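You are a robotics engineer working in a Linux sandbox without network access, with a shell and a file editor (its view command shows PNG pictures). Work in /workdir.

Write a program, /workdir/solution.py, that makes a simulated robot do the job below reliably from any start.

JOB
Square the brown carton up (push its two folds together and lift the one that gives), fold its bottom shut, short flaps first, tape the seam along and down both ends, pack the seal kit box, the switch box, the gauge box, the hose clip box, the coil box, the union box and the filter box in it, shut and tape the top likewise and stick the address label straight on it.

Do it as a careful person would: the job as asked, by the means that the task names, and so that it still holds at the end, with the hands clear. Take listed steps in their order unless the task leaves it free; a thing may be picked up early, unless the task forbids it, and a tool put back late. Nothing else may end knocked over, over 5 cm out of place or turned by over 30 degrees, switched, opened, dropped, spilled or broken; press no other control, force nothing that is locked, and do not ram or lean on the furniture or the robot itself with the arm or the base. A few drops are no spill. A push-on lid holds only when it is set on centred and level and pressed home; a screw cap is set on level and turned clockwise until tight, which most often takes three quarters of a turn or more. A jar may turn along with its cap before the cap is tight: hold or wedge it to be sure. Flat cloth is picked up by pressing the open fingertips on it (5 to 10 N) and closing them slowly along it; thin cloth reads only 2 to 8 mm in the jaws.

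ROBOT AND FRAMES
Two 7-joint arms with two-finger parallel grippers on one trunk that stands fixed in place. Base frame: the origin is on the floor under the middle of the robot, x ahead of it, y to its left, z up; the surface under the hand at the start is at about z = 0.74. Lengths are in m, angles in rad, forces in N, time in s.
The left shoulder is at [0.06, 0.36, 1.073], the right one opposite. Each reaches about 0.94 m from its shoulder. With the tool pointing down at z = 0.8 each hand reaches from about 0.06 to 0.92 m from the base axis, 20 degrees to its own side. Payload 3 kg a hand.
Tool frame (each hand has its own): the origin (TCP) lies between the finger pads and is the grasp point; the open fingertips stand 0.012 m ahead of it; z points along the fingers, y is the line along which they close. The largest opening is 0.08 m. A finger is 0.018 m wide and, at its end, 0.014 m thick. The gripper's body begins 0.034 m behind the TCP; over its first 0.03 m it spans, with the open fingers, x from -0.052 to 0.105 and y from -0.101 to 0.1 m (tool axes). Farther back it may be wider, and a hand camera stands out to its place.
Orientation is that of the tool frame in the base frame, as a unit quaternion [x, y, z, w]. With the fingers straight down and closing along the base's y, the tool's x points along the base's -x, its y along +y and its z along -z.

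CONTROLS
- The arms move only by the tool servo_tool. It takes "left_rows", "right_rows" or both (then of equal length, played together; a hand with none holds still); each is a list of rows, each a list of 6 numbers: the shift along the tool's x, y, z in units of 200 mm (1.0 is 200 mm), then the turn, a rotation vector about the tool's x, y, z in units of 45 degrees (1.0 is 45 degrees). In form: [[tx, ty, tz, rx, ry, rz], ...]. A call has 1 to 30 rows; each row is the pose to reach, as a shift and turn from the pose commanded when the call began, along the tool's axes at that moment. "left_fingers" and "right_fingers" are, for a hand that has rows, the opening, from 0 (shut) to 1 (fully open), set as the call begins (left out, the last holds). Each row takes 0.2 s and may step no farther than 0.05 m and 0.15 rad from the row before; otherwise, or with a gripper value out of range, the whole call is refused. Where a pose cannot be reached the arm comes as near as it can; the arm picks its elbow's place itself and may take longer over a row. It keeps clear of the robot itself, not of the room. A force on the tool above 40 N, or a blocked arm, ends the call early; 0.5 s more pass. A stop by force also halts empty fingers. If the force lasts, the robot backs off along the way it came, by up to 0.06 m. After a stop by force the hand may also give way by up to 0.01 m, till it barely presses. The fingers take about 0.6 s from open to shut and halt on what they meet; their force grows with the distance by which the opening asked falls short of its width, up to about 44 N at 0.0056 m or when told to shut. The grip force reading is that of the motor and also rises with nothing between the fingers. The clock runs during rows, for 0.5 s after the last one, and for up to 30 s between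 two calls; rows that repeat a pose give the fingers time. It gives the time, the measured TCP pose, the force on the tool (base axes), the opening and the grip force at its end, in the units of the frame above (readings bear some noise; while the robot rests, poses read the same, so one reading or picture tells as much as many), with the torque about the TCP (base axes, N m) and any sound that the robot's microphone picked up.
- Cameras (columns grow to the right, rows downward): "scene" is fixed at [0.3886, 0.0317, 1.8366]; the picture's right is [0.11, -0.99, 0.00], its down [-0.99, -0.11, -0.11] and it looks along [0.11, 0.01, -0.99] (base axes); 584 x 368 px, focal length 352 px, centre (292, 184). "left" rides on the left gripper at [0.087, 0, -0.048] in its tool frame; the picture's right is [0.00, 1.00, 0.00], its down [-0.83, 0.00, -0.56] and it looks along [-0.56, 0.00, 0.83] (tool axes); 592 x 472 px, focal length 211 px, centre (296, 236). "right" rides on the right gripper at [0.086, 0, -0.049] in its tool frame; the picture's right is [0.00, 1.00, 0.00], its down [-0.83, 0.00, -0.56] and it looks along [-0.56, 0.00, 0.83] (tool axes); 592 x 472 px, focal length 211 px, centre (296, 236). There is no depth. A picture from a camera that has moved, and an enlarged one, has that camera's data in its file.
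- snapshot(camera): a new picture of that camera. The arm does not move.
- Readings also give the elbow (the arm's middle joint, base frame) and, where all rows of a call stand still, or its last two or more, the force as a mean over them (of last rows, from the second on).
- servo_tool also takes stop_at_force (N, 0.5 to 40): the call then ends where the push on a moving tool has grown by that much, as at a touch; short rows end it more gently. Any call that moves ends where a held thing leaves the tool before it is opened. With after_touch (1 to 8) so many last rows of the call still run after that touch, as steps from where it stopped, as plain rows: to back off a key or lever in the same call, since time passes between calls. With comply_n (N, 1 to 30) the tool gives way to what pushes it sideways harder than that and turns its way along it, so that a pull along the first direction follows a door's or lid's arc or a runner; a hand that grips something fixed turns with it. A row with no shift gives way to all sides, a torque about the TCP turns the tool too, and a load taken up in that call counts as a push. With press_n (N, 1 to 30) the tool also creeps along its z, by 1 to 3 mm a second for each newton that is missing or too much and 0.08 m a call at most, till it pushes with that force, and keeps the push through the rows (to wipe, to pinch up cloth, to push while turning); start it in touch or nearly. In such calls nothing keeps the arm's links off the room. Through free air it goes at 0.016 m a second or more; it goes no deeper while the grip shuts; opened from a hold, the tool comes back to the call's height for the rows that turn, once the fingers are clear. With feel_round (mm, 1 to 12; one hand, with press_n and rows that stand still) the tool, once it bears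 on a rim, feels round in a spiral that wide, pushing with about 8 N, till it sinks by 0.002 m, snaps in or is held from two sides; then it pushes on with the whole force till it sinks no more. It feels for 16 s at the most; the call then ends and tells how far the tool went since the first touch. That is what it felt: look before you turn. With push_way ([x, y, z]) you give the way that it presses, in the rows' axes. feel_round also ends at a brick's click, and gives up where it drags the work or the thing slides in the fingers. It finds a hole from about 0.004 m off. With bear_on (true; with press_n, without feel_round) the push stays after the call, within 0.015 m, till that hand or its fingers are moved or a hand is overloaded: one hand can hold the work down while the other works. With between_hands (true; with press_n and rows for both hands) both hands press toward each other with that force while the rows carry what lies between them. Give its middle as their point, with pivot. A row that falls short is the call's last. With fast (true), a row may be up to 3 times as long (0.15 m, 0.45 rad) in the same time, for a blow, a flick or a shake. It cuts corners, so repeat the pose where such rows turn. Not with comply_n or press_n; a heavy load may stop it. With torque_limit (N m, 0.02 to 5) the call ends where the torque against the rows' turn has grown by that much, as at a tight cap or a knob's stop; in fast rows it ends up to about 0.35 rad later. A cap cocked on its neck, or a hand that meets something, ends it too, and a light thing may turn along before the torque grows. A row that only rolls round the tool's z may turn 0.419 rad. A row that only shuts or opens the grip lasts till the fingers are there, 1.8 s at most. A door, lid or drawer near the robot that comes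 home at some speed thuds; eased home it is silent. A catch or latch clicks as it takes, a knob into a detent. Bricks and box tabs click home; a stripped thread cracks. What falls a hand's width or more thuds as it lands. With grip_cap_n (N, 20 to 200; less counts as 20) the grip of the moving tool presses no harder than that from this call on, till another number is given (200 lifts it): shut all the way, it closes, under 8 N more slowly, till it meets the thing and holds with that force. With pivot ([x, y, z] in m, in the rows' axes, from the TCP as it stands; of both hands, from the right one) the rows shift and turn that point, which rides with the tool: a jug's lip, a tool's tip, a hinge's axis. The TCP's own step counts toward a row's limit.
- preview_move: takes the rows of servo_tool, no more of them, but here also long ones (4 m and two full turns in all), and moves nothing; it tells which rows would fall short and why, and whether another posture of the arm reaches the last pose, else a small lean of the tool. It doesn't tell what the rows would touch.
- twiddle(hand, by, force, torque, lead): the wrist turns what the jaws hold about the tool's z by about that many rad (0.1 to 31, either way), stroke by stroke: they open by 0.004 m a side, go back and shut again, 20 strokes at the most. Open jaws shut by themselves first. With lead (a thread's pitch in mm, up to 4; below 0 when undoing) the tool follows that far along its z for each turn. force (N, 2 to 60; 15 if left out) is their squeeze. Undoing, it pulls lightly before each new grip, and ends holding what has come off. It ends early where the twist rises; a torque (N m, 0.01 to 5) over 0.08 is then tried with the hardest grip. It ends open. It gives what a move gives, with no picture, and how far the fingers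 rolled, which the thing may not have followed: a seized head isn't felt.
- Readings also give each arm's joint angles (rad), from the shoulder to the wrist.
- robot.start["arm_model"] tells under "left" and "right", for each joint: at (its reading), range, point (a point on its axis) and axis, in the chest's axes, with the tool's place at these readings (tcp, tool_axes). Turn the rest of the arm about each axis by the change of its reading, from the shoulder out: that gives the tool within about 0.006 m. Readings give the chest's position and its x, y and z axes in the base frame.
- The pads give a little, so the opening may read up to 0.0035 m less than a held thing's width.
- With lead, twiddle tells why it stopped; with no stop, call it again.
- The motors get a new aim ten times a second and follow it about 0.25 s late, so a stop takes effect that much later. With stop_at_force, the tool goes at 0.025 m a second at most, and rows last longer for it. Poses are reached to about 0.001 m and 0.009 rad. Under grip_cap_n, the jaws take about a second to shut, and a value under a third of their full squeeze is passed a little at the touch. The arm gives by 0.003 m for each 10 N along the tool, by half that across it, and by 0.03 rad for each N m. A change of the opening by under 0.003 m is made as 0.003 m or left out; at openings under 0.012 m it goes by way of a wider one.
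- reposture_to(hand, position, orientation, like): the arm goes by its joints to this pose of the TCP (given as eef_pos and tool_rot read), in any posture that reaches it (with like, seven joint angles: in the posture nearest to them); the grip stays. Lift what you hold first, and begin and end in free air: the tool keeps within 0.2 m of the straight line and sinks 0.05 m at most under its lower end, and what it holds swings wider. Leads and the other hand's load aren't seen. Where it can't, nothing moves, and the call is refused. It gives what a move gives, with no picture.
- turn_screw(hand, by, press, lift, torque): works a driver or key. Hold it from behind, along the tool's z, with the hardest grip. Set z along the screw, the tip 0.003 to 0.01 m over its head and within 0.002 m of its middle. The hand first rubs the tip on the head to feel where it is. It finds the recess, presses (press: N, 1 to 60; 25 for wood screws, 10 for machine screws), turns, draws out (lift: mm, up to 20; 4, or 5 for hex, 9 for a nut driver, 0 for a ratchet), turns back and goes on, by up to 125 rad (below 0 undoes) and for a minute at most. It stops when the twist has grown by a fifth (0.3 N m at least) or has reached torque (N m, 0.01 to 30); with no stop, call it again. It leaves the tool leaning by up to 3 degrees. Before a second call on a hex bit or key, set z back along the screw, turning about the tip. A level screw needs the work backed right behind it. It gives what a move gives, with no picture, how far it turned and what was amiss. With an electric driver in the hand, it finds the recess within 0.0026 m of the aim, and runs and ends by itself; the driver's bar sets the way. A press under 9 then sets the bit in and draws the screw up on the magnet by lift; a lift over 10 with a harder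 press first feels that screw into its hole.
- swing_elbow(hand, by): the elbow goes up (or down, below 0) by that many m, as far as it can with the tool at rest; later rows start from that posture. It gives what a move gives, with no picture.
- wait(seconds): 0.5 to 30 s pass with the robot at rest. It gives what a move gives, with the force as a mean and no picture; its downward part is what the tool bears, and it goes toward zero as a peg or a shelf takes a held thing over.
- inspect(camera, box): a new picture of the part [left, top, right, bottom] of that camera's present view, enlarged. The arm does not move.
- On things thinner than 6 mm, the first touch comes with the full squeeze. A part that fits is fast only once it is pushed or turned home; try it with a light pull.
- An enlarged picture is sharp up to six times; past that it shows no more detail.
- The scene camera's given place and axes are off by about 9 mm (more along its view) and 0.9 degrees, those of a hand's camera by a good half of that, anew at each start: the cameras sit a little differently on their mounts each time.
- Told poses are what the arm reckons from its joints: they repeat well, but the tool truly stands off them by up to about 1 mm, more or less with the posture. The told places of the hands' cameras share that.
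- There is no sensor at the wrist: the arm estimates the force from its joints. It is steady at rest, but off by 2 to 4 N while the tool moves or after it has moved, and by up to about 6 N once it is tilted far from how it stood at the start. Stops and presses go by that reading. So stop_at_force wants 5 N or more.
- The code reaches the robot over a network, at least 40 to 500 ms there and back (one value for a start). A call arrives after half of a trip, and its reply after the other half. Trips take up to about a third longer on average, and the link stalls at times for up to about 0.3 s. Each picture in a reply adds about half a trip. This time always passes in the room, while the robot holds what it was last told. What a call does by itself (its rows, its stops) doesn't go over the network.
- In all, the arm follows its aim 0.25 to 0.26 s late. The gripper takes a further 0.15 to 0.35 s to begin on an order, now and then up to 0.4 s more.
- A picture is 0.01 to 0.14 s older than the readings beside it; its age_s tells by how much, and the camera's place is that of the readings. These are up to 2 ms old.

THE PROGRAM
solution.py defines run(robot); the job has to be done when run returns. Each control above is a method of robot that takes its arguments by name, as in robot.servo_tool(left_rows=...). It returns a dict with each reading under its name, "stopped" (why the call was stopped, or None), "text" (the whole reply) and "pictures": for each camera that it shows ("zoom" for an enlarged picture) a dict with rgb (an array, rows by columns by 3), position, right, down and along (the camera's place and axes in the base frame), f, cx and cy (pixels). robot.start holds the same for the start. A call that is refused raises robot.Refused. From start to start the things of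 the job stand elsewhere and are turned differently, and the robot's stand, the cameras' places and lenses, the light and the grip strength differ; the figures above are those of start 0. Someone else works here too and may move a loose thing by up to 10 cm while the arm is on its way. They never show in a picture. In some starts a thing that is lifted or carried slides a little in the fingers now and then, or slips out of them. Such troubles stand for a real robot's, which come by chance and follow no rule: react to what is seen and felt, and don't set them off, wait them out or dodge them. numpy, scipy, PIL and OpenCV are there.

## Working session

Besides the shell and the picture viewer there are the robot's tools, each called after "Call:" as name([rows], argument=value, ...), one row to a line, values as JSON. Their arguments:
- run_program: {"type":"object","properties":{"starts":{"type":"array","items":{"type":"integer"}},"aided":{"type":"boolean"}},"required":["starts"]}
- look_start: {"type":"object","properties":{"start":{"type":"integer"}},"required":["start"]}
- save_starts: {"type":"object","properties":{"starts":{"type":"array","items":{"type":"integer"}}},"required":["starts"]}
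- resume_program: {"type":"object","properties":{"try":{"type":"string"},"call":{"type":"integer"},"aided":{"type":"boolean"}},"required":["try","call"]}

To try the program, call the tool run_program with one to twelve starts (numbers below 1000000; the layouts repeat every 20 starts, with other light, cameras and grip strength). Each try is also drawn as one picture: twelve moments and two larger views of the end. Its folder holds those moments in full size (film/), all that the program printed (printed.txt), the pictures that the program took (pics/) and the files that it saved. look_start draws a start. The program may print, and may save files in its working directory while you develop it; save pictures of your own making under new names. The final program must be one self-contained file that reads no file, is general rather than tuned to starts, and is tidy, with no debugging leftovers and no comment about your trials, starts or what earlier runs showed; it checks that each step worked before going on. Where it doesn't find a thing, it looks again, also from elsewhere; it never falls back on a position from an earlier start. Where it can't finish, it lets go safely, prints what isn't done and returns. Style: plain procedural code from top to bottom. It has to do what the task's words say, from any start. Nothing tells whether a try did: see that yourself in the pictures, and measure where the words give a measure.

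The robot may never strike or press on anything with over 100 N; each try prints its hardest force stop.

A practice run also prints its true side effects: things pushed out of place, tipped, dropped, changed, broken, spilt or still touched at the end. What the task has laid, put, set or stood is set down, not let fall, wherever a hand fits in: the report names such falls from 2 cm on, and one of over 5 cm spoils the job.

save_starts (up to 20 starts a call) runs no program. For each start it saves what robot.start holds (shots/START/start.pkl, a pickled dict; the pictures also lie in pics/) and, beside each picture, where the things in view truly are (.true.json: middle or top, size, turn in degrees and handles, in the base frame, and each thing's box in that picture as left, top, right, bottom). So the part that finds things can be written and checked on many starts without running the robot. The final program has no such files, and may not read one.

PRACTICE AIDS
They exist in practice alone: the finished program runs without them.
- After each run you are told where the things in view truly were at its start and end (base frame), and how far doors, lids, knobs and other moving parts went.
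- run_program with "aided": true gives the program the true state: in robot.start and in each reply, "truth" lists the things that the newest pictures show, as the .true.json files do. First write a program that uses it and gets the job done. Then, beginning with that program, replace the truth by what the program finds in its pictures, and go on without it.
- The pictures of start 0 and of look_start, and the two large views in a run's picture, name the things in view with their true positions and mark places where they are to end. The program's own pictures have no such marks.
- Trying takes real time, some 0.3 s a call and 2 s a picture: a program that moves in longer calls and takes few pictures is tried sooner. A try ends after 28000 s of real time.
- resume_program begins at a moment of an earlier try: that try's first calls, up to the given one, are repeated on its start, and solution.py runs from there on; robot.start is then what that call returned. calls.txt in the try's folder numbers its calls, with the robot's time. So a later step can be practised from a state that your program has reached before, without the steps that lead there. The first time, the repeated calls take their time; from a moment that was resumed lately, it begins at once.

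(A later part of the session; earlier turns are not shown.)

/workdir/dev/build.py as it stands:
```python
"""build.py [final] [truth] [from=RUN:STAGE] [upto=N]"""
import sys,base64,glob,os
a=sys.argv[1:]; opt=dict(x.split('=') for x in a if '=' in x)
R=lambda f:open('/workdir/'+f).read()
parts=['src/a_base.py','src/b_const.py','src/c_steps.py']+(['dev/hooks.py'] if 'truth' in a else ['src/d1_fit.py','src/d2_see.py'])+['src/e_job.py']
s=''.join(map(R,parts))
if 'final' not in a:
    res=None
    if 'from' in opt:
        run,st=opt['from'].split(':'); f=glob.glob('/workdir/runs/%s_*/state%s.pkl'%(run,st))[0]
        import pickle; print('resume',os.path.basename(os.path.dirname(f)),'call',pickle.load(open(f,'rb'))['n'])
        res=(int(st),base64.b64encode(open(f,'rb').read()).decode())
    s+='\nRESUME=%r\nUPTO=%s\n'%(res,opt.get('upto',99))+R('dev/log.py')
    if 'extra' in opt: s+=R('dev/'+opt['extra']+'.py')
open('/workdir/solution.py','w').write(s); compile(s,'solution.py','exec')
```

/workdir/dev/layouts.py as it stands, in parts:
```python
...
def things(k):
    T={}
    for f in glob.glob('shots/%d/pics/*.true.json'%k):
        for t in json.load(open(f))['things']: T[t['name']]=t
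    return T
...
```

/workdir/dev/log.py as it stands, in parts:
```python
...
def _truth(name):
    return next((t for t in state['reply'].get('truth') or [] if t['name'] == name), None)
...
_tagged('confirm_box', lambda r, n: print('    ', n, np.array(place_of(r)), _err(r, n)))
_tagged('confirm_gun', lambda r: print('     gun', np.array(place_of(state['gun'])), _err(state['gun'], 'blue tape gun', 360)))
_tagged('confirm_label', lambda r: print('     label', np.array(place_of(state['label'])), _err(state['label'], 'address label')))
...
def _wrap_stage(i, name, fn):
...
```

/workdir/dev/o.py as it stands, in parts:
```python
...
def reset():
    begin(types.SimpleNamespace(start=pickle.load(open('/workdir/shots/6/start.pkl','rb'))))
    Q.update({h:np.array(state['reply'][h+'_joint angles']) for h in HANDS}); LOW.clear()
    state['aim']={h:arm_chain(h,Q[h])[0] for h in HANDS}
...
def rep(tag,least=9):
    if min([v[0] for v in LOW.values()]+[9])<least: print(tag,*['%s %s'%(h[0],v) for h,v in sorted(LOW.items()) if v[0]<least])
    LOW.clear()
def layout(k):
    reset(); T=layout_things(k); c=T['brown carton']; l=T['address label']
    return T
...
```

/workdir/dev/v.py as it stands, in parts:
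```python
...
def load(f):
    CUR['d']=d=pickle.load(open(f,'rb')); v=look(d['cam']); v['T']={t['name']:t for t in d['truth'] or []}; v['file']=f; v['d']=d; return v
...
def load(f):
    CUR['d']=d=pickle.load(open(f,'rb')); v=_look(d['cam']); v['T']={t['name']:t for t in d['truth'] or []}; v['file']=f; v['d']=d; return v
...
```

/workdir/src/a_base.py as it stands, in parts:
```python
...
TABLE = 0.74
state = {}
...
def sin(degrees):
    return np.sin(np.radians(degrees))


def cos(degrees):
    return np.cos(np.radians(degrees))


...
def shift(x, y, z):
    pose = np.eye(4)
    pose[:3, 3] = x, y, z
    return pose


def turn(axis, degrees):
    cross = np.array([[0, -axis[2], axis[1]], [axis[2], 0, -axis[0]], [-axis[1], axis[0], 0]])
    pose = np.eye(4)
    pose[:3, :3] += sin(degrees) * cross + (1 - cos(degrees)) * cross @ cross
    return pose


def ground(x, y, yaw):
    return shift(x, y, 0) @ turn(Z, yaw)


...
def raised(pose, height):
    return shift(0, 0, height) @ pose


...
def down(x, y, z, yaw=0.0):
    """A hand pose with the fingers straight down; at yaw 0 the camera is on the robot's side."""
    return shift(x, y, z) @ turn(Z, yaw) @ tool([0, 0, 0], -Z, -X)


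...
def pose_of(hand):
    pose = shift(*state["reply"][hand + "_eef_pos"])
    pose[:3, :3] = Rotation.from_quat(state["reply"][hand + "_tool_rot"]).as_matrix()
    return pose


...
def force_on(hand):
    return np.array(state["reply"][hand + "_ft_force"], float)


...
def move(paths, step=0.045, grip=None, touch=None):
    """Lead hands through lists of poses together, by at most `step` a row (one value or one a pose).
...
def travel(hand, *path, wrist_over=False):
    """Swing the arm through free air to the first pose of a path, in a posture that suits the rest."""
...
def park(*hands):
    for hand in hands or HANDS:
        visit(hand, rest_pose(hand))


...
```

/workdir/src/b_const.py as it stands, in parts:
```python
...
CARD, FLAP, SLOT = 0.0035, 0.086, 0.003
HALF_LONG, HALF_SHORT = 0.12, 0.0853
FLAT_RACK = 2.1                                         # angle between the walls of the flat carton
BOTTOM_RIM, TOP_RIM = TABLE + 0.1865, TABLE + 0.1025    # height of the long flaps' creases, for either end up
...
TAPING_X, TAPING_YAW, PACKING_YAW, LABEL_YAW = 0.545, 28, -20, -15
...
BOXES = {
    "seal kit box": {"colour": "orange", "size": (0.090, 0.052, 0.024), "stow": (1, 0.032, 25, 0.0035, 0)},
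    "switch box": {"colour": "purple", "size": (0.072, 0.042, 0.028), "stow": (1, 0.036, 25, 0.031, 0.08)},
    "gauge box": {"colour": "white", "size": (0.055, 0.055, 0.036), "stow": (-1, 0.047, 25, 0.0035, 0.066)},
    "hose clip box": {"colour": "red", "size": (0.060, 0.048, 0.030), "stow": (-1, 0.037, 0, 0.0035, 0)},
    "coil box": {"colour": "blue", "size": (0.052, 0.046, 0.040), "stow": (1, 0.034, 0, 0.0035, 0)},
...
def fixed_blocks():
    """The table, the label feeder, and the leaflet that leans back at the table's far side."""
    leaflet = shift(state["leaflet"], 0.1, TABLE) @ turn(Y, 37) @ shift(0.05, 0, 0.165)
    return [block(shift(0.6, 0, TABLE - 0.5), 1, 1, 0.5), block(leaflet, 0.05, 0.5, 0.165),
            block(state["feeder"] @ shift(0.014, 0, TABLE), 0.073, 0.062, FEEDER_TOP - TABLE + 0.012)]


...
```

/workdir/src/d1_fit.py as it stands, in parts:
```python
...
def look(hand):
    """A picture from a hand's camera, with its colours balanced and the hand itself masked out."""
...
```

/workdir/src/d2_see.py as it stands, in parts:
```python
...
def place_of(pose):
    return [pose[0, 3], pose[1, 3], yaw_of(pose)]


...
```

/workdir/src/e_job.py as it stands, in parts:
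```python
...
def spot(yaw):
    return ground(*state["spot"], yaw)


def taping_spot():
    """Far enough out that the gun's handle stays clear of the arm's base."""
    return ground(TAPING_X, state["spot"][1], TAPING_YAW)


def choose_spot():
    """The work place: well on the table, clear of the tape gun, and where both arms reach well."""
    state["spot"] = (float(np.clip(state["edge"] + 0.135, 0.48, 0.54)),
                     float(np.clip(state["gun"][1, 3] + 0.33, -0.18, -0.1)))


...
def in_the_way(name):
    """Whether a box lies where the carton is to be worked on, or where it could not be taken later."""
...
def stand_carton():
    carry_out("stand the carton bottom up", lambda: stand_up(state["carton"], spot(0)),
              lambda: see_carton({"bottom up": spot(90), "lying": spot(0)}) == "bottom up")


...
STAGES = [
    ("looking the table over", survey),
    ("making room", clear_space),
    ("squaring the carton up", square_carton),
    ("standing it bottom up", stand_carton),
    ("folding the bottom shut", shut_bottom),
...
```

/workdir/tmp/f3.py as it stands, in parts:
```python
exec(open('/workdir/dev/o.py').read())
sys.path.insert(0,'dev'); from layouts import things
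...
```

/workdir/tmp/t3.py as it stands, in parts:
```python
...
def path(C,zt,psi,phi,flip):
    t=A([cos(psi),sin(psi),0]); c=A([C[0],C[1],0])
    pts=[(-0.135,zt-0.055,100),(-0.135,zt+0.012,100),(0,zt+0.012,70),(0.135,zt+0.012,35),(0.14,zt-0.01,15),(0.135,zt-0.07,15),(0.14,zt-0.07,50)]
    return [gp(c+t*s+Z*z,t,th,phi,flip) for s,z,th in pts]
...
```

```bash
cd /workdir && cat > dev/dry.py <<'EOF'
exec(open('/workdir/dev/o.py').read())
_allT={k:layout_things(k) for k in range(20)}
def setup(k):
    reset(); T=_allT[k]; c=T.get('brown carton'); l=T.get('address label'); g=T.get('blue tape gun')
    h=g['handles'][0] if g else [0.487,-0.478]
    dx,dy=h[0]-0.487,h[1]+0.478
    state.update(edge=0.364+dx,side=0.592+dy,leaflet=0.824+dx,gun=ground(h[0],h[1],g['yaw'] if g else 5),lie='lying',rack=FLAT_RACK,flaps=np.zeros(4))
    state['carton']=ground(*c['centre'][:2],c['yaw'])
    state['label']=state['feeder']=ground(*l['centre'][:2],l['yaw']) if l else ground(0.79+dx,-0.3+dy,0)
    state['boxes']={n:ground(*T[n]['centre'][:2],T[n]['yaw']) for n in BOXES if n in T}
    choose_spot(); return T,g,l
def put(p,lie=None):
    state['carton']=p
    if lie: state['lie']=lie
for k in map(int,sys.argv[1:]):
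    T,g,l=setup(k); least=0.08
    print('layout',k,'spot',np.round(state['spot'],3),'carton',np.array(place_of(state['carton'])),'label',np.array(place_of(state['label'])),len(state['boxes']),'' if g else 'NOGUN','' if l else 'NOLABEL')
    def R(tag,f,*a):
        try: f(*a)
        except Failed as e: print('   FAILED',tag,e)
        rep('   '+tag,least)
    if len(state['boxes'])==7:
      for n in BOXES:
        if in_the_way(n):
            o=np.array(place_of(state['boxes'][n])); R('aside',move_aside,n,fixed_blocks()); print('   aside',n,o,np.array(place_of(state['boxes'][n])),in_the_way(n))
    park(); R('square',square_up,state['carton'],2.1,spot(0)); put(spot(0))
    R('stand',stand_up,spot(0),spot(0)); put(spot(90),'bottom up')
    R('shorts',fold_short_flaps,spot(90),BOTTOM_RIM,3); R('swivel',swivel,spot(90),taping_spot(),BOTTOM_RIM); put(taping_spot())
    R('crease',crease_short_flaps,taping_spot()); R('longs',fold_long_flaps,taping_spot(),BOTTOM_RIM); R('tape',run_tape,taping_spot(),BOTTOM_RIM)
    R('shift',shift_carton,taping_spot(),spot(0),BOTTOM_RIM); R('end',turn_on_end,spot(0),spot(0)); R('up',turn_upright,spot(0),spot(PACKING_YAW)); put(spot(PACKING_YAW),'upright')
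    for n in list(state['boxes']):
        R(n,pack_box,n); del state['boxes'][n]
    state['spot']=state['spot'][0],-0.08; park()
    R('swivel2',swivel,state['carton'],spot(-90),TOP_RIM); R('shorts2',fold_short_flaps,spot(-90),TOP_RIM,3); R('swivel3',swivel,spot(90),taping_spot(),TOP_RIM); put(taping_spot())
    R('longs2',fold_top_long_flaps,taping_spot()); put(taping_spot()@turn(Z,3)); R('tape2',run_tape,state['carton'],TOP_RIM)
    R('shift2',shift_carton,state['carton'],spot(LABEL_YAW),TOP_RIM); put(spot(LABEL_YAW))
    R('label',lay_label,spot(LABEL_YAW)); R('press',press_label,spot(LABEL_YAW)@shift(0,-0.044,0))
EOF
(timeout 550 python3 dev/dry.py 0 1 2 3 4 5 6 7 8 9 > /tmp/dryA.txt 2>&1 &  timeout 550 python3 dev/dry.py 10 11 12 13 14 15 16 17 18 19 > /tmp/dryB.txt 2>&1; wait); cat /tmp/dryA.txt /tmp/dryB.txt | cut -c1-220
```

```text
layout 0 spot [ 0.5  -0.15] carton [  0.65  -0.07 -94.  ] label [  0.82  -0.34 -92.  ] 7 NOGUN 
  NO POSTURE left travel_both [ 0.79 -0.07  0.91]
   square l (-0.75, ('R', 0.5, 0.02, 0.77), array([ 1.8 ,  1.41, -1.27,  1.97,  1.54,  1.23,  2.08]))
   seal kit box l (0.07, ('stow_box', 0.51, -0.12, 0.98), array([ 0.95,  0.42, -0.14,  1.72,  0.07,  1.  ,  2.  ]))
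   label r (-0.01, ('take_label', 0.82, -0.27, 0.84), array([ 0.4 ,  1.36, -0.25,  0.58, -0.56,  1.55,  0.45]))
layout 1 spot [ 0.5  -0.15] carton [   0.5    -0.04 -105.  ] label [  0.71  -0.28 -75.  ] 7 NOGUN 
   aside coil box [   0.33    0.29 -174.  ] [   0.54    0.12 -174.  ] True
   square r (-0.48, ('R', 0.5, -0.31, 0.92), array([ 1.68, -1.6 , -1.44,  2.48, -1.48,  1.67, -3.65]))
   switch box l (0.05, ('pick_box', 0.31, 0.17, 0.84), array([ 0.5 , -0.12,  0.16,  2.98,  0.07,  0.28,  0.03]))
layout 2 spot [ 0.54 -0.18] carton [  0.61  -0.17 -90.  ] label [  0.84  -0.45 -90.  ] 7  
   aside coil box [ 0.62  0.02 15.  ] [ 0.47  0.3  15.  ] False
   aside union box [   0.8    -0.03 -156.  ] [   0.47    0.15 -156.  ] False
  NO POSTURE left travel_both [ 0.74 -0.16  0.91]
   square l (-0.06, ('R', 0.74, -0.16, 0.75), array([ 0.63,  1.34,  0.06,  0.67, -0.06,  1.11, -2.46])) r (-0.01, ('R', 0.3, -0.17, 0.77), array([-1.33, -0.07,  2.14,  2.98,  0.42,  0.15,  1.96]))
layout 3 spot [ 0.5  -0.15] carton [  0.5   -0.17 -75.  ] label [  0.78  -0.44 -74.  ] 7 NOGUN 
   aside switch box [  0.43   0.06 -55.  ] [  0.51   0.33 -55.  ] False
   aside union box [ 0.62  0.15 87.  ] [ 0.66  0.2  87.  ] False
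  NO POSTURE right travel_both [ 0.2  -0.25  0.92]
   square r (-0.99, ('square_up', 0.5, -0.22, 0.93), array([-0.16,  1.49,  2.12,  0.72,  2.35, -0.58, -1.06]))
layout 4 spot [ 0.5  -0.15] carton [  0.5   -0.02 -95.  ] label [  0.88  -0.3  -85.  ] 7 NOGUN 
   square r (0.01, ('R', 0.28, -0.21, 0.86), array([-0.33, -0.9 ,  1.39,  3.03,  1.31,  0.92,  0.82]))
  NO POSTURE right lay_label [ 0.87 -0.23  1.02]
  NO POSTURE right take_label [ 0.87 -0.23  0.92]
   label r (-1.36, ('lay_label', 0.46, -0.12, 0.91), array([-2.86,  0.22, -1.  ,  0.1 , -1.29,  1.94, -3.65]))
layout 5 spot [ 0.5  -0.15] carton [  0.46  -0.07 -90.  ] label [  0.69  -0.35 -90.  ] 7 NOGUN 
   aside switch box [ 0.65 -0.01 39.  ] [ 0.42  0.17 39.  ] False
   square r (-0.1, ('R', 0.24, -0.22, 0.85), array([ 0.01, -0.84,  1.23,  3.04,  1.28,  0.83,  1.01]))
   filter box l (0.06, ('pick_box', 0.35, 0.24, 0.85), array([ 0.79, -0.18, -0.49,  2.98, -0.26,  0.33, -2.92]))
layout 6 spot [ 0.5  -0.15] carton [  0.56  -0.01 -90.  ] label [  0.79  -0.3  -90.  ] 7  
   aside switch box [  0.61   0.16 -69.  ] [  0.53   0.21 -69.  ] False
layout 7 spot [ 0.54 -0.1 ] carton [  0.61   0.04 -90.  ] label [  0.84  -0.25 -90.  ] 7  
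  NO POSTURE right travel_both [0.3  0.03 0.92]
   square r (-0.23, ('R', 0.3, 0.03, 0.84), array([ 0.34,  0.25,  0.62,  2.52, -0.36,  0.43,  2.08]))
  NO POSTURE right lay_label [ 0.84 -0.17  1.02]
  NO POSTURE right take_label [ 0.84 -0.18  0.92]
   label r (-0.05, ('take_label', 0.84, -0.18, 0.84), array([ 0.44,  1.43, -0.11,  0.4 , -0.63,  1.66,  0.46]))
layout 8 spot [ 0.5  -0.15] carton [   0.54   -0.03 -102.  ] label [  0.75  -0.28 -82.  ] 7 NOGUN 
   square r (0.02, ('R', 0.24, 0.04, 0.84), array([-0.39, -1.29,  1.59,  2.5 ,  1.41,  1.33,  2.06]))
layout 9 spot [ 0.5  -0.15] carton [   0.56   -0.12 -101.  ] label [   0.82   -0.4  -115.  ] 7 NOGUN 
   square l (-0.01, ('R', 0.69, -0.15, 0.75), array([ 0.67,  1.39,  0.03,  0.61, -0.03,  1.13, -2.65])) r (0.0, ('R', 0.29, -0.23, 0.85), array([-0.45, -0.88,  1.44,  3.03,  1.36,  0.9 ,  0.88]))
  NO POSTURE right lay_label [ 0.85 -0.33  1.02]
  NO POSTURE right take_label [ 0.85 -0.33  0.92]
   label r (-1.33, ('lay_label', 0.48, -0.12, 0.93), array([-2.86,  0.16, -1.18,  0.1 , -1.52,  1.69, -3.63]))
layout 10 spot [ 0.5  -0.15] carton [  0.4   -0.13 -70.  ] label [   0.8    -0.36 -125.  ] 7 NOGUN 
   aside hose clip box [  0.61  -0.04 -54.  ] [  0.45   0.32 -54.  ] False
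  NO POSTURE right travel_both [ 0.11 -0.23  0.92]
   square r (-0.78, ('R', 0.13, -0.23, 0.78), array([2.06, 0.56, 2.86, 3.04, 2.86, 0.14, 1.22]))
   filter box l (-0.77, ('leave_carton', 0.49, -0.17, 1.01), array([-1.32, -1.48,  1.46,  1.53,  1.48,  1.68,  2.08]))
  NO POSTURE right lay_label [ 0.84 -0.3   1.02]
  NO POSTURE right take_label [ 0.84 -0.3   0.92]
   label r (-0.09, ('take_label', 0.84, -0.3, 0.84), array([ 0.34,  1.34, -0.32,  0.52, -0.24,  1.82,  0.7 ]))
layout 11 spot [ 0.5  -0.15] carton [  0.37  -0.11 -87.  ] label [  0.74  -0.36 -82.  ] 7 NOGUN 
   aside hose clip box [ 0.65 -0.04 90.  ] [ 0.57  0.35 90.  ] False
  NO POSTURE right travel_both [ 0.06 -0.13  0.92]
   square r (-0.55, ('R', 0.16, -0.24, 0.84), array([ 2.38, -1.73,  0.74,  3.04,  0.68,  2.11,  2.08]))
   seal kit box l (-0.94, ('stow_box', 0.44, 0.06, 0.94), array([-1.  , -1.47,  1.49,  2.35,  1.44,  1.56,  2.08]))
layout 12 spot [ 0.5  -0.15] carton [  0.67  -0.1  -83.  ] label [  0.91  -0.31 -98.  ] 7 NOGUN 
   aside union box [  0.77   0.21 114.  ] [  0.42   0.15 114.  ] False
  NO POSTURE left travel_both [ 0.81 -0.08  0.91]
   square l (-0.07, ('R', 0.81, -0.08, 0.83), array([ 0.51,  1.26,  0.07,  0.63, -0.06,  1.24, -2.38])) r (-0.04, ('R', 0.37, -0.14, 0.77), array([ 0.36,  0.18,  0.22,  2.77, -0.2 ,  0.2 ,  2.08]))
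  NO POSTURE right lay_label [ 0.92 -0.23  1.02]
  NO POSTURE right take_label [ 0.92 -0.24  0.92]
   label r (-1.44, ('lay_label', 0.47, -0.12, 0.93), array([-2.86,  0.3 , -0.99,  0.1 , -1.29,  1.61, -3.65]))
layout 13 spot [ 0.5  -0.15] carton [   0.49   -0.05 -104.  ] label [  0.69  -0.3  -90.  ] 7 NOGUN 
   aside seal kit box [  0.31   0.32 115.  ] [  0.63   0.33 115.  ] False
   square r (-0.48, ('R', 0.5, -0.31, 0.92), array([ 1.68, -1.6 , -1.43,  2.49, -1.48,  1.68, -3.65]))
   switch box l (0.07, ('stow_box', 0.51, -0.12, 0.99), array([ 0.93,  0.41, -0.13,  1.72,  0.06,  1.01,  2.01]))
layout 14 spot [ 0.5 -0.1] carton [  0.55   0.01 -91.  ] label [   0.91   -0.21 -103.  ] 7  
  NO POSTURE right lay_label [ 0.93 -0.13  1.02]
  NO POSTURE right take_label [ 0.93 -0.14  0.92]
   label r (-0.18, ('take_label', 0.92, -0.17, 0.95), array([ 0.57,  1.29, -0.51,  0.62, -0.15,  1.68,  0.48]))
layout 15 spot [ 0.5  -0.15] carton [  0.56  -0.12 -90.  ] label [  0.79  -0.4  -90.  ] 7 NOGUN 
   square r (0.01, ('R', 0.3, -0.26, 0.85), array([-0.57, -0.79,  1.41,  3.03,  1.31,  0.82,  0.64]))
layout 16 spot [ 0.5  -0.15] carton [  0.52  -0.07 -90.  ] label [   0.74   -0.26 -104.  ] 7 NOGUN 
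   aside coil box [  0.59   0.12 133.  ] [  0.54   0.3  133.  ] False
   square r (-0.02, ('R', 0.28, -0.23, 0.85), array([-0.37, -0.82,  1.4 ,  3.04,  1.32,  0.84,  0.8 ]))
  NO POSTURE right take_label [ 0.76 -0.19  0.92]
   label r (-0.02, ('take_label', 0.76, -0.19, 0.84), array([ 0.48,  1.49, -0.45,  0.24, -0.14,  1.94,  0.76]))
layout 17 spot [ 0.54 -0.1 ] carton [  0.61   0.04 -90.  ] label [  0.84  -0.25 -90.  ] 7  
   aside seal kit box [ 0.71  0.22 53.  ] [ 0.5   0.23 53.  ] False
  NO POSTURE right travel_both [0.3  0.03 0.92]
   square r (-0.23, ('R', 0.3, 0.03, 0.84), array([ 0.34,  0.25,  0.62,  2.52, -0.36,  0.43,  2.08]))
  NO POSTURE right lay_label [ 0.84 -0.17  1.02]
  NO POSTURE right take_label [ 0.84 -0.18  0.92]
   label r (-0.05, ('take_label', 0.84, -0.18, 0.84), array([ 0.44,  1.43, -0.11,  0.4 , -0.63,  1.66,  0.46]))
layout 18 spot [ 0.5  -0.15] carton [  0.5   -0.06 -96.  ] label [   0.78   -0.32 -102.  ] 7 NOGUN 
   square r (-0.03, ('R', 0.28, -0.23, 0.86), array([-0.3 , -0.85,  1.32,  3.04,  1.27,  0.87,  0.8 ]))
   seal kit box l (-0.18, ('stow_box', 0.48, -0.11, 0.79), array([ 2.86, -1.18, -2.1 ,  1.58, -0.77,  1.33,  2.08]))
   filter box l (-0.77, ('leave_carton', 0.49, -0.17, 1.01), array([-1.32, -1.48,  1.46,  1.53,  1.48,  1.68,  2.08]))
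  NO POSTURE right take_label [ 0.8  -0.25  0.92]
   label r (-0.03, ('take_label', 0.8, -0.25, 0.84), array([ 0.37,  1.43, -0.4 ,  0.27, -0.12,  1.88,  0.85]))
layout 19 spot [ 0.5  -0.15] carton [  0.56  -0.12 -90.  ] label [  0.79  -0.4  -90.  ] 7 NOGUN 
   aside seal kit box [ 0.67  0.07 10.  ] [ 0.45  0.2  10.  ] False
   aside gauge box [ 0.54  0.08 50.  ] [ 0.42  0.33 50.  ] False
   aside hose clip box [ 0.77 -0.05 43.  ] [ 0.56  0.14 43.  ] False
   square r (0.01, ('R', 0.3, -0.26, 0.85), array([-0.57, -0.79,  1.41,  3.03,  1.31,  0.82,  0.64]))
   gauge box l (-0.85, ('stow_box', 0.46, -0.16, 0.79), array([-1.88, -1.62,  1.57,  0.68,  1.59,  2.2 ,  2.08]))
```

```bash
cd /workdir && cat /tmp/ev.py dev/v.py | head -110; ls runs | tail -45 | tr '\n' ' '
```

```text
exec(open('/workdir/dev/v.py').read())
if len(sys.argv)>1: exec(open(sys.argv[1]).read())
np.set_printoptions(precision=1,suppress=True,linewidth=190)
_refine=refine; SH=[]
def refine(*a,**k):
    r=_refine(*a,**k); SH.append(r[1]); return r
_find=find; BEST=[]
def find(*a,**k):
    SH.clear(); r=_find(*a,**{**k,'least':0}); BEST.append(sorted(SH+[0,0])[::-1][:2]); return r
E=[];C=[]
for s in (20,22,27,29,30,32,34,37,39):
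    seen=replay('070_start%d'%s); BEST.clear(); SH.clear(); t=time.time(); calibrate(); q=SH[0]
    left,right=look('left'),look('right'); see_table([left,right]); lefts=[left]+views_round('left',0,(0,),0)
    T=layout_things(s%20)
    for w in seen: T.update(w['T'])
    def err(p,c,yaw,per): return np.array([99,99,99.]) if p is None else np.r_[1000*(p[:2,3]-c[:2]),wrap(yaw_of(p)-yaw,per)]
    ce=err(state['carton'],T['brown carton']['centre'],T['brown carton']['yaw'],90); C.append(ce)
    be=np.array([err(find_box(n,lefts),T[n]['centre'],T[n]['yaw'],90) for n in BOXES]); E.append(be)
    g=T.get('blue tape gun'); gp=find_gun([right]); l=T['address label']
    print(s,'q %.2f'%q,'carton',ce,'mount',*[1000*state['mounts'][h][:3,3] for h in HANDS],'box max',np.abs(be).max(0),'mean',be.mean(0),'gun',err(gp,g['handles'][0],g['yaw'],360) if g else None,'label',err(find_label([right],FEEDER_TOP),l['centre'],l['yaw'],90),'%.0fs'%(time.time()-t))
    print('     shares',' '.join('%.2f/%.2f'%tuple(b) for b in BEST))
E=np.vstack(E); E=E[E[:,0]<20]; print('box rms',np.sqrt((E**2).mean(0)),'carton rms',np.sqrt((np.array(C)**2).mean(0)))
"""offline harness: exec the sources, feed logged pictures"""
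import pickle,types,time,sys,json,glob,os
os.chdir('/workdir')
for f in ('a_base','b_const','c_steps','d1_fit','d2_see','e_job'):
    if os.path.exists('src/%s.py'%f): exec(compile(open('src/%s.py'%f).read(),f,'exec'))
np.set_printoptions(precision=4,suppress=True,linewidth=190)
def reset():
    begin(types.SimpleNamespace(start=pickle.load(open('/workdir/shots/6/start.pkl','rb'))))
    state.update(greys={},mounts={h:np.eye(4) for h in HANDS},edge=0.25,side=0.6)
reset()
CUR={}
def call(control,**a):
    d=CUR['d']; return {'pictures':{d['cam']:{**d,'rgb':cv2.imdecode(d['png'],1)[...,::-1]}}}
def pose_of(h): return CUR['d']['hands'][h] if CUR else np.eye(4)
def opening(h): return CUR['d']['gaps'][h]
def load(f):
    CUR['d']=d=pickle.load(open(f,'rb')); v=look(d['cam']); v['T']={t['name']:t for t in d['truth'] or []}; v['file']=f; v['d']=d; return v
def files(run,pat='*'): return [f for f in sorted(glob.glob('runs/%s/v*_%s_*.pkl'%(run,pat))) if 'scene' not in f]
def draw(view,parts=None,colours=None,reach=3,sc=2,im=None):
    if im is None:
        im=np.clip(view['rgb'][...,::-1]*62*(0.6+0.4*view['free'][...,None]),0,255).astype(np.uint8)
        im=cv2.resize(im,None,fx=sc,fy=sc,interpolation=cv2.INTER_CUBIC)
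        cv2.putText(im,'/'.join(view['file'].split('/')[-2:])[:-4],(3,13),0,0.45,(0,255,255),1)
    if parts is not None:
        w,n=outline(view,parts)
        P=lambda p:tuple(int(x) for x in np.round((p+0.5)*sc-0.5))
        for p in project(view,w@np.vstack(parts)): cv2.circle(im,P(p),1,(0,0,255),-1)
        if colours:
            for p in match_edges(view,parts,colours,reach)[2]: cv2.circle(im,P(p),1,(0,255,0),-1)
    return im
def show(ims,cols=2,sc=1,out='/tmp/m.png'):
    w=max(i.shape[1] for i in ims);h=max(i.shape[0] for i in ims)
    W=np.zeros((h*((len(ims)+cols-1)//cols),w*cols,3),np.uint8)
    for k,i in enumerate(ims): W[(k//cols)*h:(k//cols)*h+i.shape[0],(k%cols)*w:(k%cols)*w+i.shape[1]]=i
    cv2.imwrite(out,cv2.resize(W,None,fx=sc,fy=sc,interpolation=cv2.INTER_AREA))
sys.path.insert(0,'/workdir/dev')
from layouts import things as layout_things
def replay(run):
    """make look() consume the logged pictures of a run in order"""
    global look,travel,views_round
    reset(); Q=files(run); seen=[]
    def lk(hand):
        f=Q.pop(0); v=load(f); assert v['hand']==hand,(f,hand); seen.append(v); return v
    def vr(hand,point,yaws,height):
        out=[]
        while Q and 'viewsround' in Q[0] and hand in Q[0] and len(out)<len(yaws): out.append(lk(hand))
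        return out
    look=lk; travel=lambda *a,**k:None; views_round=vr
    return seen
_look=look
def load(f):
    CUR['d']=d=pickle.load(open(f,'rb')); v=_look(d['cam']); v['T']={t['name']:t for t in d['truth'] or []}; v['file']=f; v['d']=d; return v
def calibrated(run):
    """calibrate from a run's logged views; returns the mounts"""
    reset(); F=[f for f in files(run) if any(t in f for t in ('survey','calib','overview','viewsround'))]
    F=[f for f in F if int(os.path.basename(f)[1:4])<=22]
    V=[load(f) for f in F]
    def mount(v): return shift(*v[:3])@turn(X,v[3])@turn(Y,v[4])@turn(Z,v[5])
    flat=lambda v,w=None:carton_shape('lying',[*v[:3],FLAT_RACK,0,0,0,0])
    def model(v,w):
        m=mount(v[3:9] if w['hand']=='left' else v[9:15]); return carry(np.linalg.inv(m@w['back'])@w['back'],flat(v))
    p=search(flat,[[x,y,a] for x in(.4,.5,.6,.7) for y in(-.2,-.1,0,.1) for a in(-25,0,25)],(.03,.03,8),V[:2],'card')
    v,q=refine(model,[*p]+[0]*12,[0.02,0.02,5]+2*([0.005]*3+[0.5]*3),V,'card',(10,5,2,2))
    state['mounts']={'left':mount(v[3:9]),'right':mount(v[9:])}; state['carton']=ground(*v[:3])
    see_table([load(f) for f in F[:2]])
043_start15 044_start15 045_start15 046_start15 047_start15 048_start15 049_start15 050_start15 051_start15 052_start15 053_start15 054_start15 055_start15 056_start15 057_start15 058_start6 059_start6 060_start6 061_start6 062_start6 063_start6 064_start6 065_start6 066_start6 067_start6 068_start6 069_start0 069_start2 069_start3 070_start20 070_start22 070_start23 070_start27 070_start29 070_start30 070_start32 070_start34 070_start37 070_start39 071_start6 072_start6 073_start6 074_start6 075_start6 076_start6 
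```

```bash
cd /workdir && python3 - <<'EOF'
import sys,glob,pickle,numpy as np
sys.path.insert(0,'dev')
from layouts import things
A={k:things(k) for k in range(20)}
for d in glob.glob('runs/069_*')+glob.glob('runs/070_*'):
    k=int(d.split('start')[1])%20
    for f in sorted(glob.glob(d+'/v*.pkl'))[:14]:
        for t in pickle.load(open(f,'rb'))['truth'] or []: A[k].setdefault(t['name'],t)
pickle.dump(A,open('dev/truth20.pkl','wb'))
print(sorted({n for T in A.values() for n in T}))
for k,T in A.items():
    g=T.get('blue tape gun'); o=[(n,t['centre'],t['yaw']) for n,t in T.items() if not n.endswith('box') and n not in('brown carton','address label','blue tape gun','label feeder')]
    print(k,g and (g['handles'][0][:2],g['yaw']),o, T['label feeder']['centre'][:2] if 'label feeder' in T else None)
EOF
```

```text
['address label', 'blue tape gun', 'brown carton', 'brown carton back bottom flap', 'brown carton back top flap', 'brown carton back wall', 'brown carton front bottom flap', 'brown carton front top flap', 'brown carton inside', 'brown carton left bottom flap', 'brown carton left top flap', 'brown carton left wall', 'brown carton right bottom flap', 'brown carton right top flap', 'brown carton right wall', 'coil box', 'filter box', 'gauge box', 'hose clip box', 'label feeder', 'leaflet', 'seal kit box', 'switch box', 'union box']Traceback (most recent call last):
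  File "<stdin>", line 12, in <module>
KeyError: 'centre'
```

```bash
cd /workdir && python3 - <<'EOF'
import pickle
A=pickle.load(open('dev/truth20.pkl','rb'))
print(A[6]['leaflet'])
for k,T in A.items():
    g=T.get('blue tape gun'); l=T.get('leaflet',{})
    print(k,g and (g['handles'][0][:2],g['yaw']),l.get('centre',l.get('top')),l.get('yaw'), T['label feeder']['centre'][:2],T['label feeder']['yaw'])
EOF
```

```text
Traceback (most recent call last):
  File "<stdin>", line 3, in <module>
KeyError: 'leaflet'
```

```bash
cd /workdir && python3 - <<'EOF'
import pickle
A=pickle.load(open('dev/truth20.pkl','rb'))
for k,T in A.items():
    g=T.get('blue tape gun'); l=T.get('leaflet',{}); f=T.get('label feeder',{})
    print(k,g and (g['handles'][0][:2],g['yaw']),l.get('centre',l.get('top')),l.get('yaw'), f.get('centre',[])[:2],f.get('yaw'),T['brown carton']['centre'][:2],T['brown carton']['yaw'])
EOF
```

```text
0 ([0.487, -0.528], 5.0) [0.947, 0.08, 0.873] -95.0 [] None [0.652, -0.065] -94.0
1 None None None [] None [0.503, -0.036] -105.0
2 ([0.537, -0.628], 5.0) None None [] None [0.61, -0.165] -90.0
3 None None None [] None [0.5, -0.174] -75.0
4 None None None [] None [0.5, -0.016] -95.0
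5 None [0.819, -0.01, 0.873] -90.0 [] None [0.46, -0.065] -90.0
6 ([0.487, -0.478], 5.0) None None [0.816, -0.3] -90.0 [0.56, -0.015] -90.0
7 ([0.537, -0.428], 5.0) None None [0.866, -0.25] -90.0 [0.61, 0.035] -90.0
8 None None None [] None [0.537, -0.027] -102.0
9 None None None [] None [0.557, -0.121] -101.0
10 None [0.822, 0.022, 0.873] -93.0 [0.819, -0.376] -125.0 [0.399, -0.126] -70.0
11 None None None [] None [0.37, -0.113] -87.0
12 None [0.973, 0.107, 0.873] -89.0 [] None [0.673, -0.098] -83.0
13 None [0.819, 0.04, 0.873] -90.0 [0.716, -0.3] -90.0 [0.492, -0.05] -104.0
14 ([0.487, -0.428], 5.0) None None [] None [0.553, 0.011] -91.0
15 None None None [] None [0.56, -0.115] -90.0
16 None None None [] None [0.52, -0.071] -90.0
17 ([0.537, -0.428], 5.0) [0.969, 0.09, 0.873] -90.0 [0.866, -0.25] -90.0 [0.61, 0.035] -90.0
18 None None None [] None [0.5, -0.057] -96.0
19 None None None [] None [0.56, -0.115] -90.0
```

```bash
cd /workdir && python3 - <<'EOF'
import sys,glob,pickle,numpy as np
A=pickle.load(open('dev/truth20.pkl','rb'))
for d in glob.glob('runs/069_*')+glob.glob('runs/070_*'):
    k=int(d.split('start')[1])%20
    for f in sorted(glob.glob(d+'/v*.pkl')):
        for t in pickle.load(open(f,'rb'))['truth'] or []: A[k].setdefault(t['name'],t)
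pickle.dump(A,open('dev/truth20.pkl','wb'))
print([(k,T['blue tape gun']['handles'][0][:2]) for k,T in A.items() if 'blue tape gun' in T])
s=open('dev/dry.py').read()
s=s.replace("_allT={k:layout_things(k) for k in range(20)}","_allT=pickle.load(open('dev/truth20.pkl','rb'))\nOFF={1:(-.1,0),3:(0,-.15),4:(0,0),5:(-.1,-.05),8:(-.05,0),9:(0,-.1),10:(-.1,0),11:(-.1,-.1),12:(.05,0),13:(-.1,0),15:(0,-.1),16:(-.05,0),18:(-.05,0),19:(0,-.1)}")
s=s.replace("else [0.487,-0.478]","else np.add([0.487,-0.478],OFF[k])").replace("c['yaw'])","c['yaw']+90)").replace("l['yaw'])","l['yaw']+90)").replace("'' if g else 'NOGUN','' if l else 'NOLABEL'","np.round([state['edge'],state['gun'][1,3]],2)")
open('dev/dry.py','w').write(s)
EOF
(timeout 550 python3 dev/dry.py 0 1 2 3 4 5 6 7 8 9 > /tmp/dryA.txt 2>&1 &  timeout 550 python3 dev/dry.py 10 11 12 13 14 15 16 17 18 19 > /tmp/dryB.txt 2>&1; wait); cat /tmp/dryA.txt /tmp/dryB.txt | sed 's/  */ /g' | cut -c1-200
```

```text
[(0, [0.487, -0.528]), (2, [0.537, -0.628]), (6, [0.487, -0.478]), (7, [0.537, -0.428]), (14, [0.487, -0.428]), (17, [0.537, -0.428])]
layout 0 spot [ 0.5 -0.18] carton [ 0.65 -0.07 -4. ] label [ 0.82 -0.34 -2. ] 7 [ 0.36 -0.53]
 seal kit box l (0.06, ('stow_box', 0.51, -0.16, 0.98), array([ 1.02, 0.5 , -0.2 , 1.61, 0.11, 1.05, 2.01]))
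layout 1 spot [ 0.48 -0.15] carton [ 0.5 -0.04 -15. ] label [ 0.71 -0.28 15. ] 7 [ 0.26 -0.48]
 aside coil box [ 0.33 0.29 -174. ] [ 0.55 0.12 -174. ] True
 seal kit box l (0.06, ('stow_box', 0.49, -0.12, 0.98), array([ 1. , 0.38, -0.17, 1.78, 0.08, 0.98, 2.02]))
 switch box l (0.02, ('stow_box', 0.49, -0.12, 0.99), array([ 0.86, 0.37, -0.02, 1.78, 0.01, 0.99, 2.06]))
 coil box l (0.05, ('stow_box', 0.49, -0.12, 1.0), array([ 0.99, 0.36, -0.16, 1.77, 0.07, 1.02, 2.02]))
layout 2 spot [ 0.54 -0.18] carton [ 0.61 -0.17 0. ] label [ 0.84 -0.45 0. ] 7 [ 0.41 -0.63]
 aside union box [ 0.8 -0.03 -156. ] [ 0.47 0.3 -156. ] False
layout 3 spot [ 0.5 -0.18] carton [ 0.5 -0.17 15. ] label [ 0.78 -0.44 16. ] 7 [ 0.36 -0.63]
 aside union box [ 0.62 0.15 87. ] [ 0.51 0.33 87. ] False
 label r (0.06, ('take_label', 0.74, -0.45, 0.95), array([-0.8 , 0.66, 0.48, 1.84, -1.69, -0.29, -0.56]))
layout 4 spot [ 0.5 -0.15] carton [ 0.5 -0.02 -5. ] label [ 0.88 -0.3 5. ] 7 [ 0.36 -0.48]
layout 5 spot [ 0.48 -0.18] carton [ 0.46 -0.07 0. ] label [ 0.69 -0.35 0. ] 7 [ 0.26 -0.53]
 seal kit box l (0.07, ('stow_box', 0.49, -0.16, 0.98), array([ 1.12, 0.47, -0.29, 1.67, 0.15, 1.03, 2.01]))
 filter box l (0.06, ('pick_box', 0.35, 0.24, 0.85), array([ 0.79, -0.18, -0.49, 2.98, -0.26, 0.33, -2.92]))
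layout 6 spot [ 0.5 -0.15] carton [ 0.56 -0.01 0. ] label [ 0.79 -0.3 0. ] 7 [ 0.36 -0.48]
layout 7 spot [ 0.54 -0.1 ] carton [0.61 0.04 0. ] label [ 0.84 -0.25 0. ] 7 [ 0.41 -0.43]
layout 8 spot [ 0.48 -0.15] carton [ 0.54 -0.03 -12. ] label [ 0.75 -0.28 8. ] 7 [ 0.31 -0.48]
 seal kit box l (0.06, ('stow_box', 0.49, -0.12, 0.98), array([ 1.01, 0.38, -0.18, 1.78, 0.08, 0.98, 2.01]))
 switch box l (0.07, ('stow_box', 0.49, -0.12, 0.99), array([ 1.02, 0.38, -0.2 , 1.78, 0.09, 0.99, 2.01]))
 coil box l (0.06, ('stow_box', 0.49, -0.12, 1.0), array([ 1. , 0.36, -0.17, 1.77, 0.07, 1.02, 2.02]))
layout 9 spot [ 0.5 -0.18] carton [ 0.56 -0.12 -11. ] label [ 0.82 -0.4 -25. ] 7 [ 0.36 -0.58]
layout 10 spot [ 0.48 -0.15] carton [ 0.4 -0.13 20. ] label [ 0.8 -0.36 -35. ] 7 [ 0.26 -0.48]
 aside hose clip box [ 0.61 -0.04 -54. ] [ 0.46 0.32 -54. ] False
 switch box l (0.07, ('stow_box', 0.49, -0.12, 0.99), array([ 1.05, 0.38, -0.23, 1.78, 0.1 , 0.99, 2. ]))
 filter box l (-0.77, ('leave_carton', 0.47, -0.17, 1.01), array([-1.26, -1.48, 1.46, 1.59, 1.48, 1.68, 2.08]))
layout 11 spot [ 0.48 -0.18] carton [ 0.37 -0.11 3. ] label [ 0.74 -0.36 8. ] 7 [ 0.26 -0.58]
 aside hose clip box [ 0.65 -0.04 90. ] [ 0.56 0.35 90. ] False
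 seal kit box l (-0.9, ('stow_box', 0.43, 0.05, 0.92), array([-0.95, -1.42, 1.55, 2.38, 1.45, 1.48, 2.08]))
 switch box l (0.07, ('stow_box', 0.49, -0.16, 0.99), array([ 1.12, 0.46, -0.29, 1.66, 0.15, 1.04, 2.01]))
 coil box l (0.04, ('stow_box', 0.49, -0.16, 1.0), array([ 1.05, 0.44, -0.21, 1.65, 0.1 , 1.06, 2.04]))
layout 12 spot [ 0.54 -0.15] carton [ 0.67 -0.1 7. ] label [ 0.91 -0.31 -8. ] 7 [ 0.41 -0.48]
layout 13 spot [ 0.48 -0.15] carton [ 0.49 -0.05 -14. ] label [ 0.69 -0.3 0. ] 7 [ 0.26 -0.48]
 aside seal kit box [ 0.31 0.32 115. ] [ 0.38 0.15 115. ] False
 seal kit box l (0.05, ('stow_box', 0.49, -0.12, 0.98), array([ 0.97, 0.38, -0.14, 1.78, 0.06, 0.98, 2.03]))
 switch box l (0.04, ('stow_box', 0.49, -0.12, 0.99), array([ 0.95, 0.38, -0.11, 1.78, 0.05, 0.99, 2.03]))
 coil box l (0.05, ('stow_box', 0.49, -0.12, 1.0), array([ 0.99, 0.36, -0.16, 1.77, 0.07, 1.02, 2.02]))
 union box l (0.06, ('stow_box', 0.49, -0.12, 0.99), array([ 0.99, 0.38, -0.16, 1.78, 0.07, 0.99, 2.02]))
layout 14 spot [ 0.5 -0.1] carton [ 0.55 0.01 -1. ] label [ 0.91 -0.21 -13. ] 7 [ 0.36 -0.43]
layout 15 spot [ 0.5 -0.18] carton [ 0.56 -0.12 0. ] label [ 0.79 -0.4 0. ] 7 [ 0.36 -0.58]
 seal kit box l (0.07, ('stow_box', 0.51, -0.16, 0.98), array([ 1.03, 0.5 , -0.2 , 1.61, 0.11, 1.05, 2.01]))
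layout 16 spot [ 0.48 -0.15] carton [ 0.52 -0.07 0. ] label [ 0.74 -0.26 -14. ] 7 [ 0.31 -0.48]
 seal kit box l (0.05, ('stow_box', 0.49, -0.12, 0.98), array([ 0.96, 0.38, -0.13, 1.78, 0.06, 0.98, 2.03]))
 switch box l (0.07, ('stow_box', 0.49, -0.12, 0.99), array([ 1.04, 0.38, -0.22, 1.78, 0.1 , 0.99, 2. ]))
 coil box l (0.07, ('stow_box', 0.49, -0.12, 1.0), array([ 1.04, 0.37, -0.22, 1.77, 0.09, 1.02, 2.01]))
 union box l (0.07, ('stow_box', 0.49, -0.12, 0.99), array([ 1.05, 0.38, -0.22, 1.78, 0.1 , 0.99, 2. ]))
layout 17 spot [ 0.54 -0.1 ] carton [0.61 0.04 0. ] label [ 0.84 -0.25 0. ] 7 [ 0.41 -0.43]
layout 18 spot [ 0.48 -0.15] carton [ 0.5 -0.06 -6. ] label [ 0.78 -0.32 -12. ] 7 [ 0.31 -0.48]
 seal kit box l (-0.18, ('stow_box', 0.46, -0.11, 0.78), array([ 2.86, -1.17, -2.12, 1.64, -0.77, 1.27, 2.08]))
 coil box l (0.06, ('stow_box', 0.49, -0.12, 1.0), array([ 1.02, 0.37, -0.2 , 1.77, 0.08, 1.02, 2.01]))
 filter box l (-0.77, ('leave_carton', 0.47, -0.17, 1.01), array([-1.26, -1.48, 1.46, 1.59, 1.48, 1.68, 2.08]))
layout 19 spot [ 0.5 -0.18] carton [ 0.56 -0.12 0. ] label [ 0.79 -0.4 0. ] 7 [ 0.36 -0.58]
 aside hose clip box [ 0.77 -0.05 43. ] [ 0.45 0.2 43. ] False
```

```bash
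cd /workdir && cat > dev/sq.py <<'EOF'

def square_carton():
    flat = state['carton']
    def tr(n): return _truth('brown carton ' + n) or {}
    def right(angle, squeeze, lean, dz):
        fold = shift(0, -HALF_LONG - 0.17 * cos(angle) - CARD * sin(angle) + squeeze, TABLE + 0.0036 + 0.17 * sin(angle) + dz)
        return flat @ fold @ turn(X, -lean) @ down(0, -0.0125, 0.0055)
    def left(squeeze, lean, dz):
        return flat @ shift(0, HALF_LONG - squeeze, TABLE + 0.0006 + dz) @ turn(X, -lean) @ down(0, 0.009, 0.012, -90)
    travel('left', raised(left(-0.006, 0, 0), 0.16), left(0, 0, 0)); travel('right', raised(right(2, -0.006, 0, 0), 0.16), right(2, 0, 0, 0))
    move({'left': [raised(left(-0.006, 0, 0), 0.08)], 'right': [raised(right(2, -0.006, 0, 0), 0.08)]}, grip=0)
    look('left'); look('right')
    move({'left': [raised(left(-0.006, 0, 0), 0.012)], 'right': [raised(right(2, -0.006, 0, 0), 0.012)]}, step=0.03)
    for ldz, ll, rl, rdz in VAR:
        move({'left': [left(-0.006, ll, ldz)], 'right': [right(2.1, -0.006, rl, rdz)]}, step=0.002)
        f0 = force_on('left'); p0 = pose_of('left')[2, 3]
        move({'left': [left(0.0108, ll, ldz)], 'right': [right(2.1, 0.0108, rl, rdz)]}, step=0.003)
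        f1 = force_on('left'); p1 = pose_of('left')[2, 3]; r1 = pose_of('right')
        move({'left': [left(0.0108, ll, ldz)] * 4, 'right': [right(a, 0.0108, rl, rdz) for a in (3.5, 5, 6.5, 8)]})
        print('VAR', ldz, ll, rl, rdz, 'Fz0 %.1f z %.4f %.4f' % (f0[2], p0, p1), 'F1', f1, 'Rtilt %.1f' % np.degrees(r1[1, 2]), 'F2', force_on('left')[1:], force_on('right')[1:], 'tilt front', tr('front wall').get('tilt'), 'left', tr('left wall').get('tilt'), 'right', tr('right wall').get('tilt'))
        move({'left': [left(0.002, ll, ldz), left(-0.006, ll, ldz)], 'right': [right(8, 0.002, rl, rdz), right(2.1, -0.006, rl, rdz)]}, step=0.004)
        print('      rest', tr('left wall').get('tilt'), tr('front wall').get('centre'))
    raise SystemExit
VAR = [(0, 0, 0, 0), (0.003, 0, 0, 0), (0.003, 0, 4, 0), (0.003, 0, 8, 0), (0.001, 0, 0, 0), (0.001, 0, 4, 0), (0, 0, 0, 0), (0, 0, 4, 0), (0, 5, 4, 0), (0.001, 5, 4, 0), (-0.001, 0, 0, 0)]
STAGES[2] = _wrap_stage(2, 'sq', square_carton)
EOF
python3 dev/build.py from=076:2 extra=sq
```

```text
resume 076_start6 call 26
```

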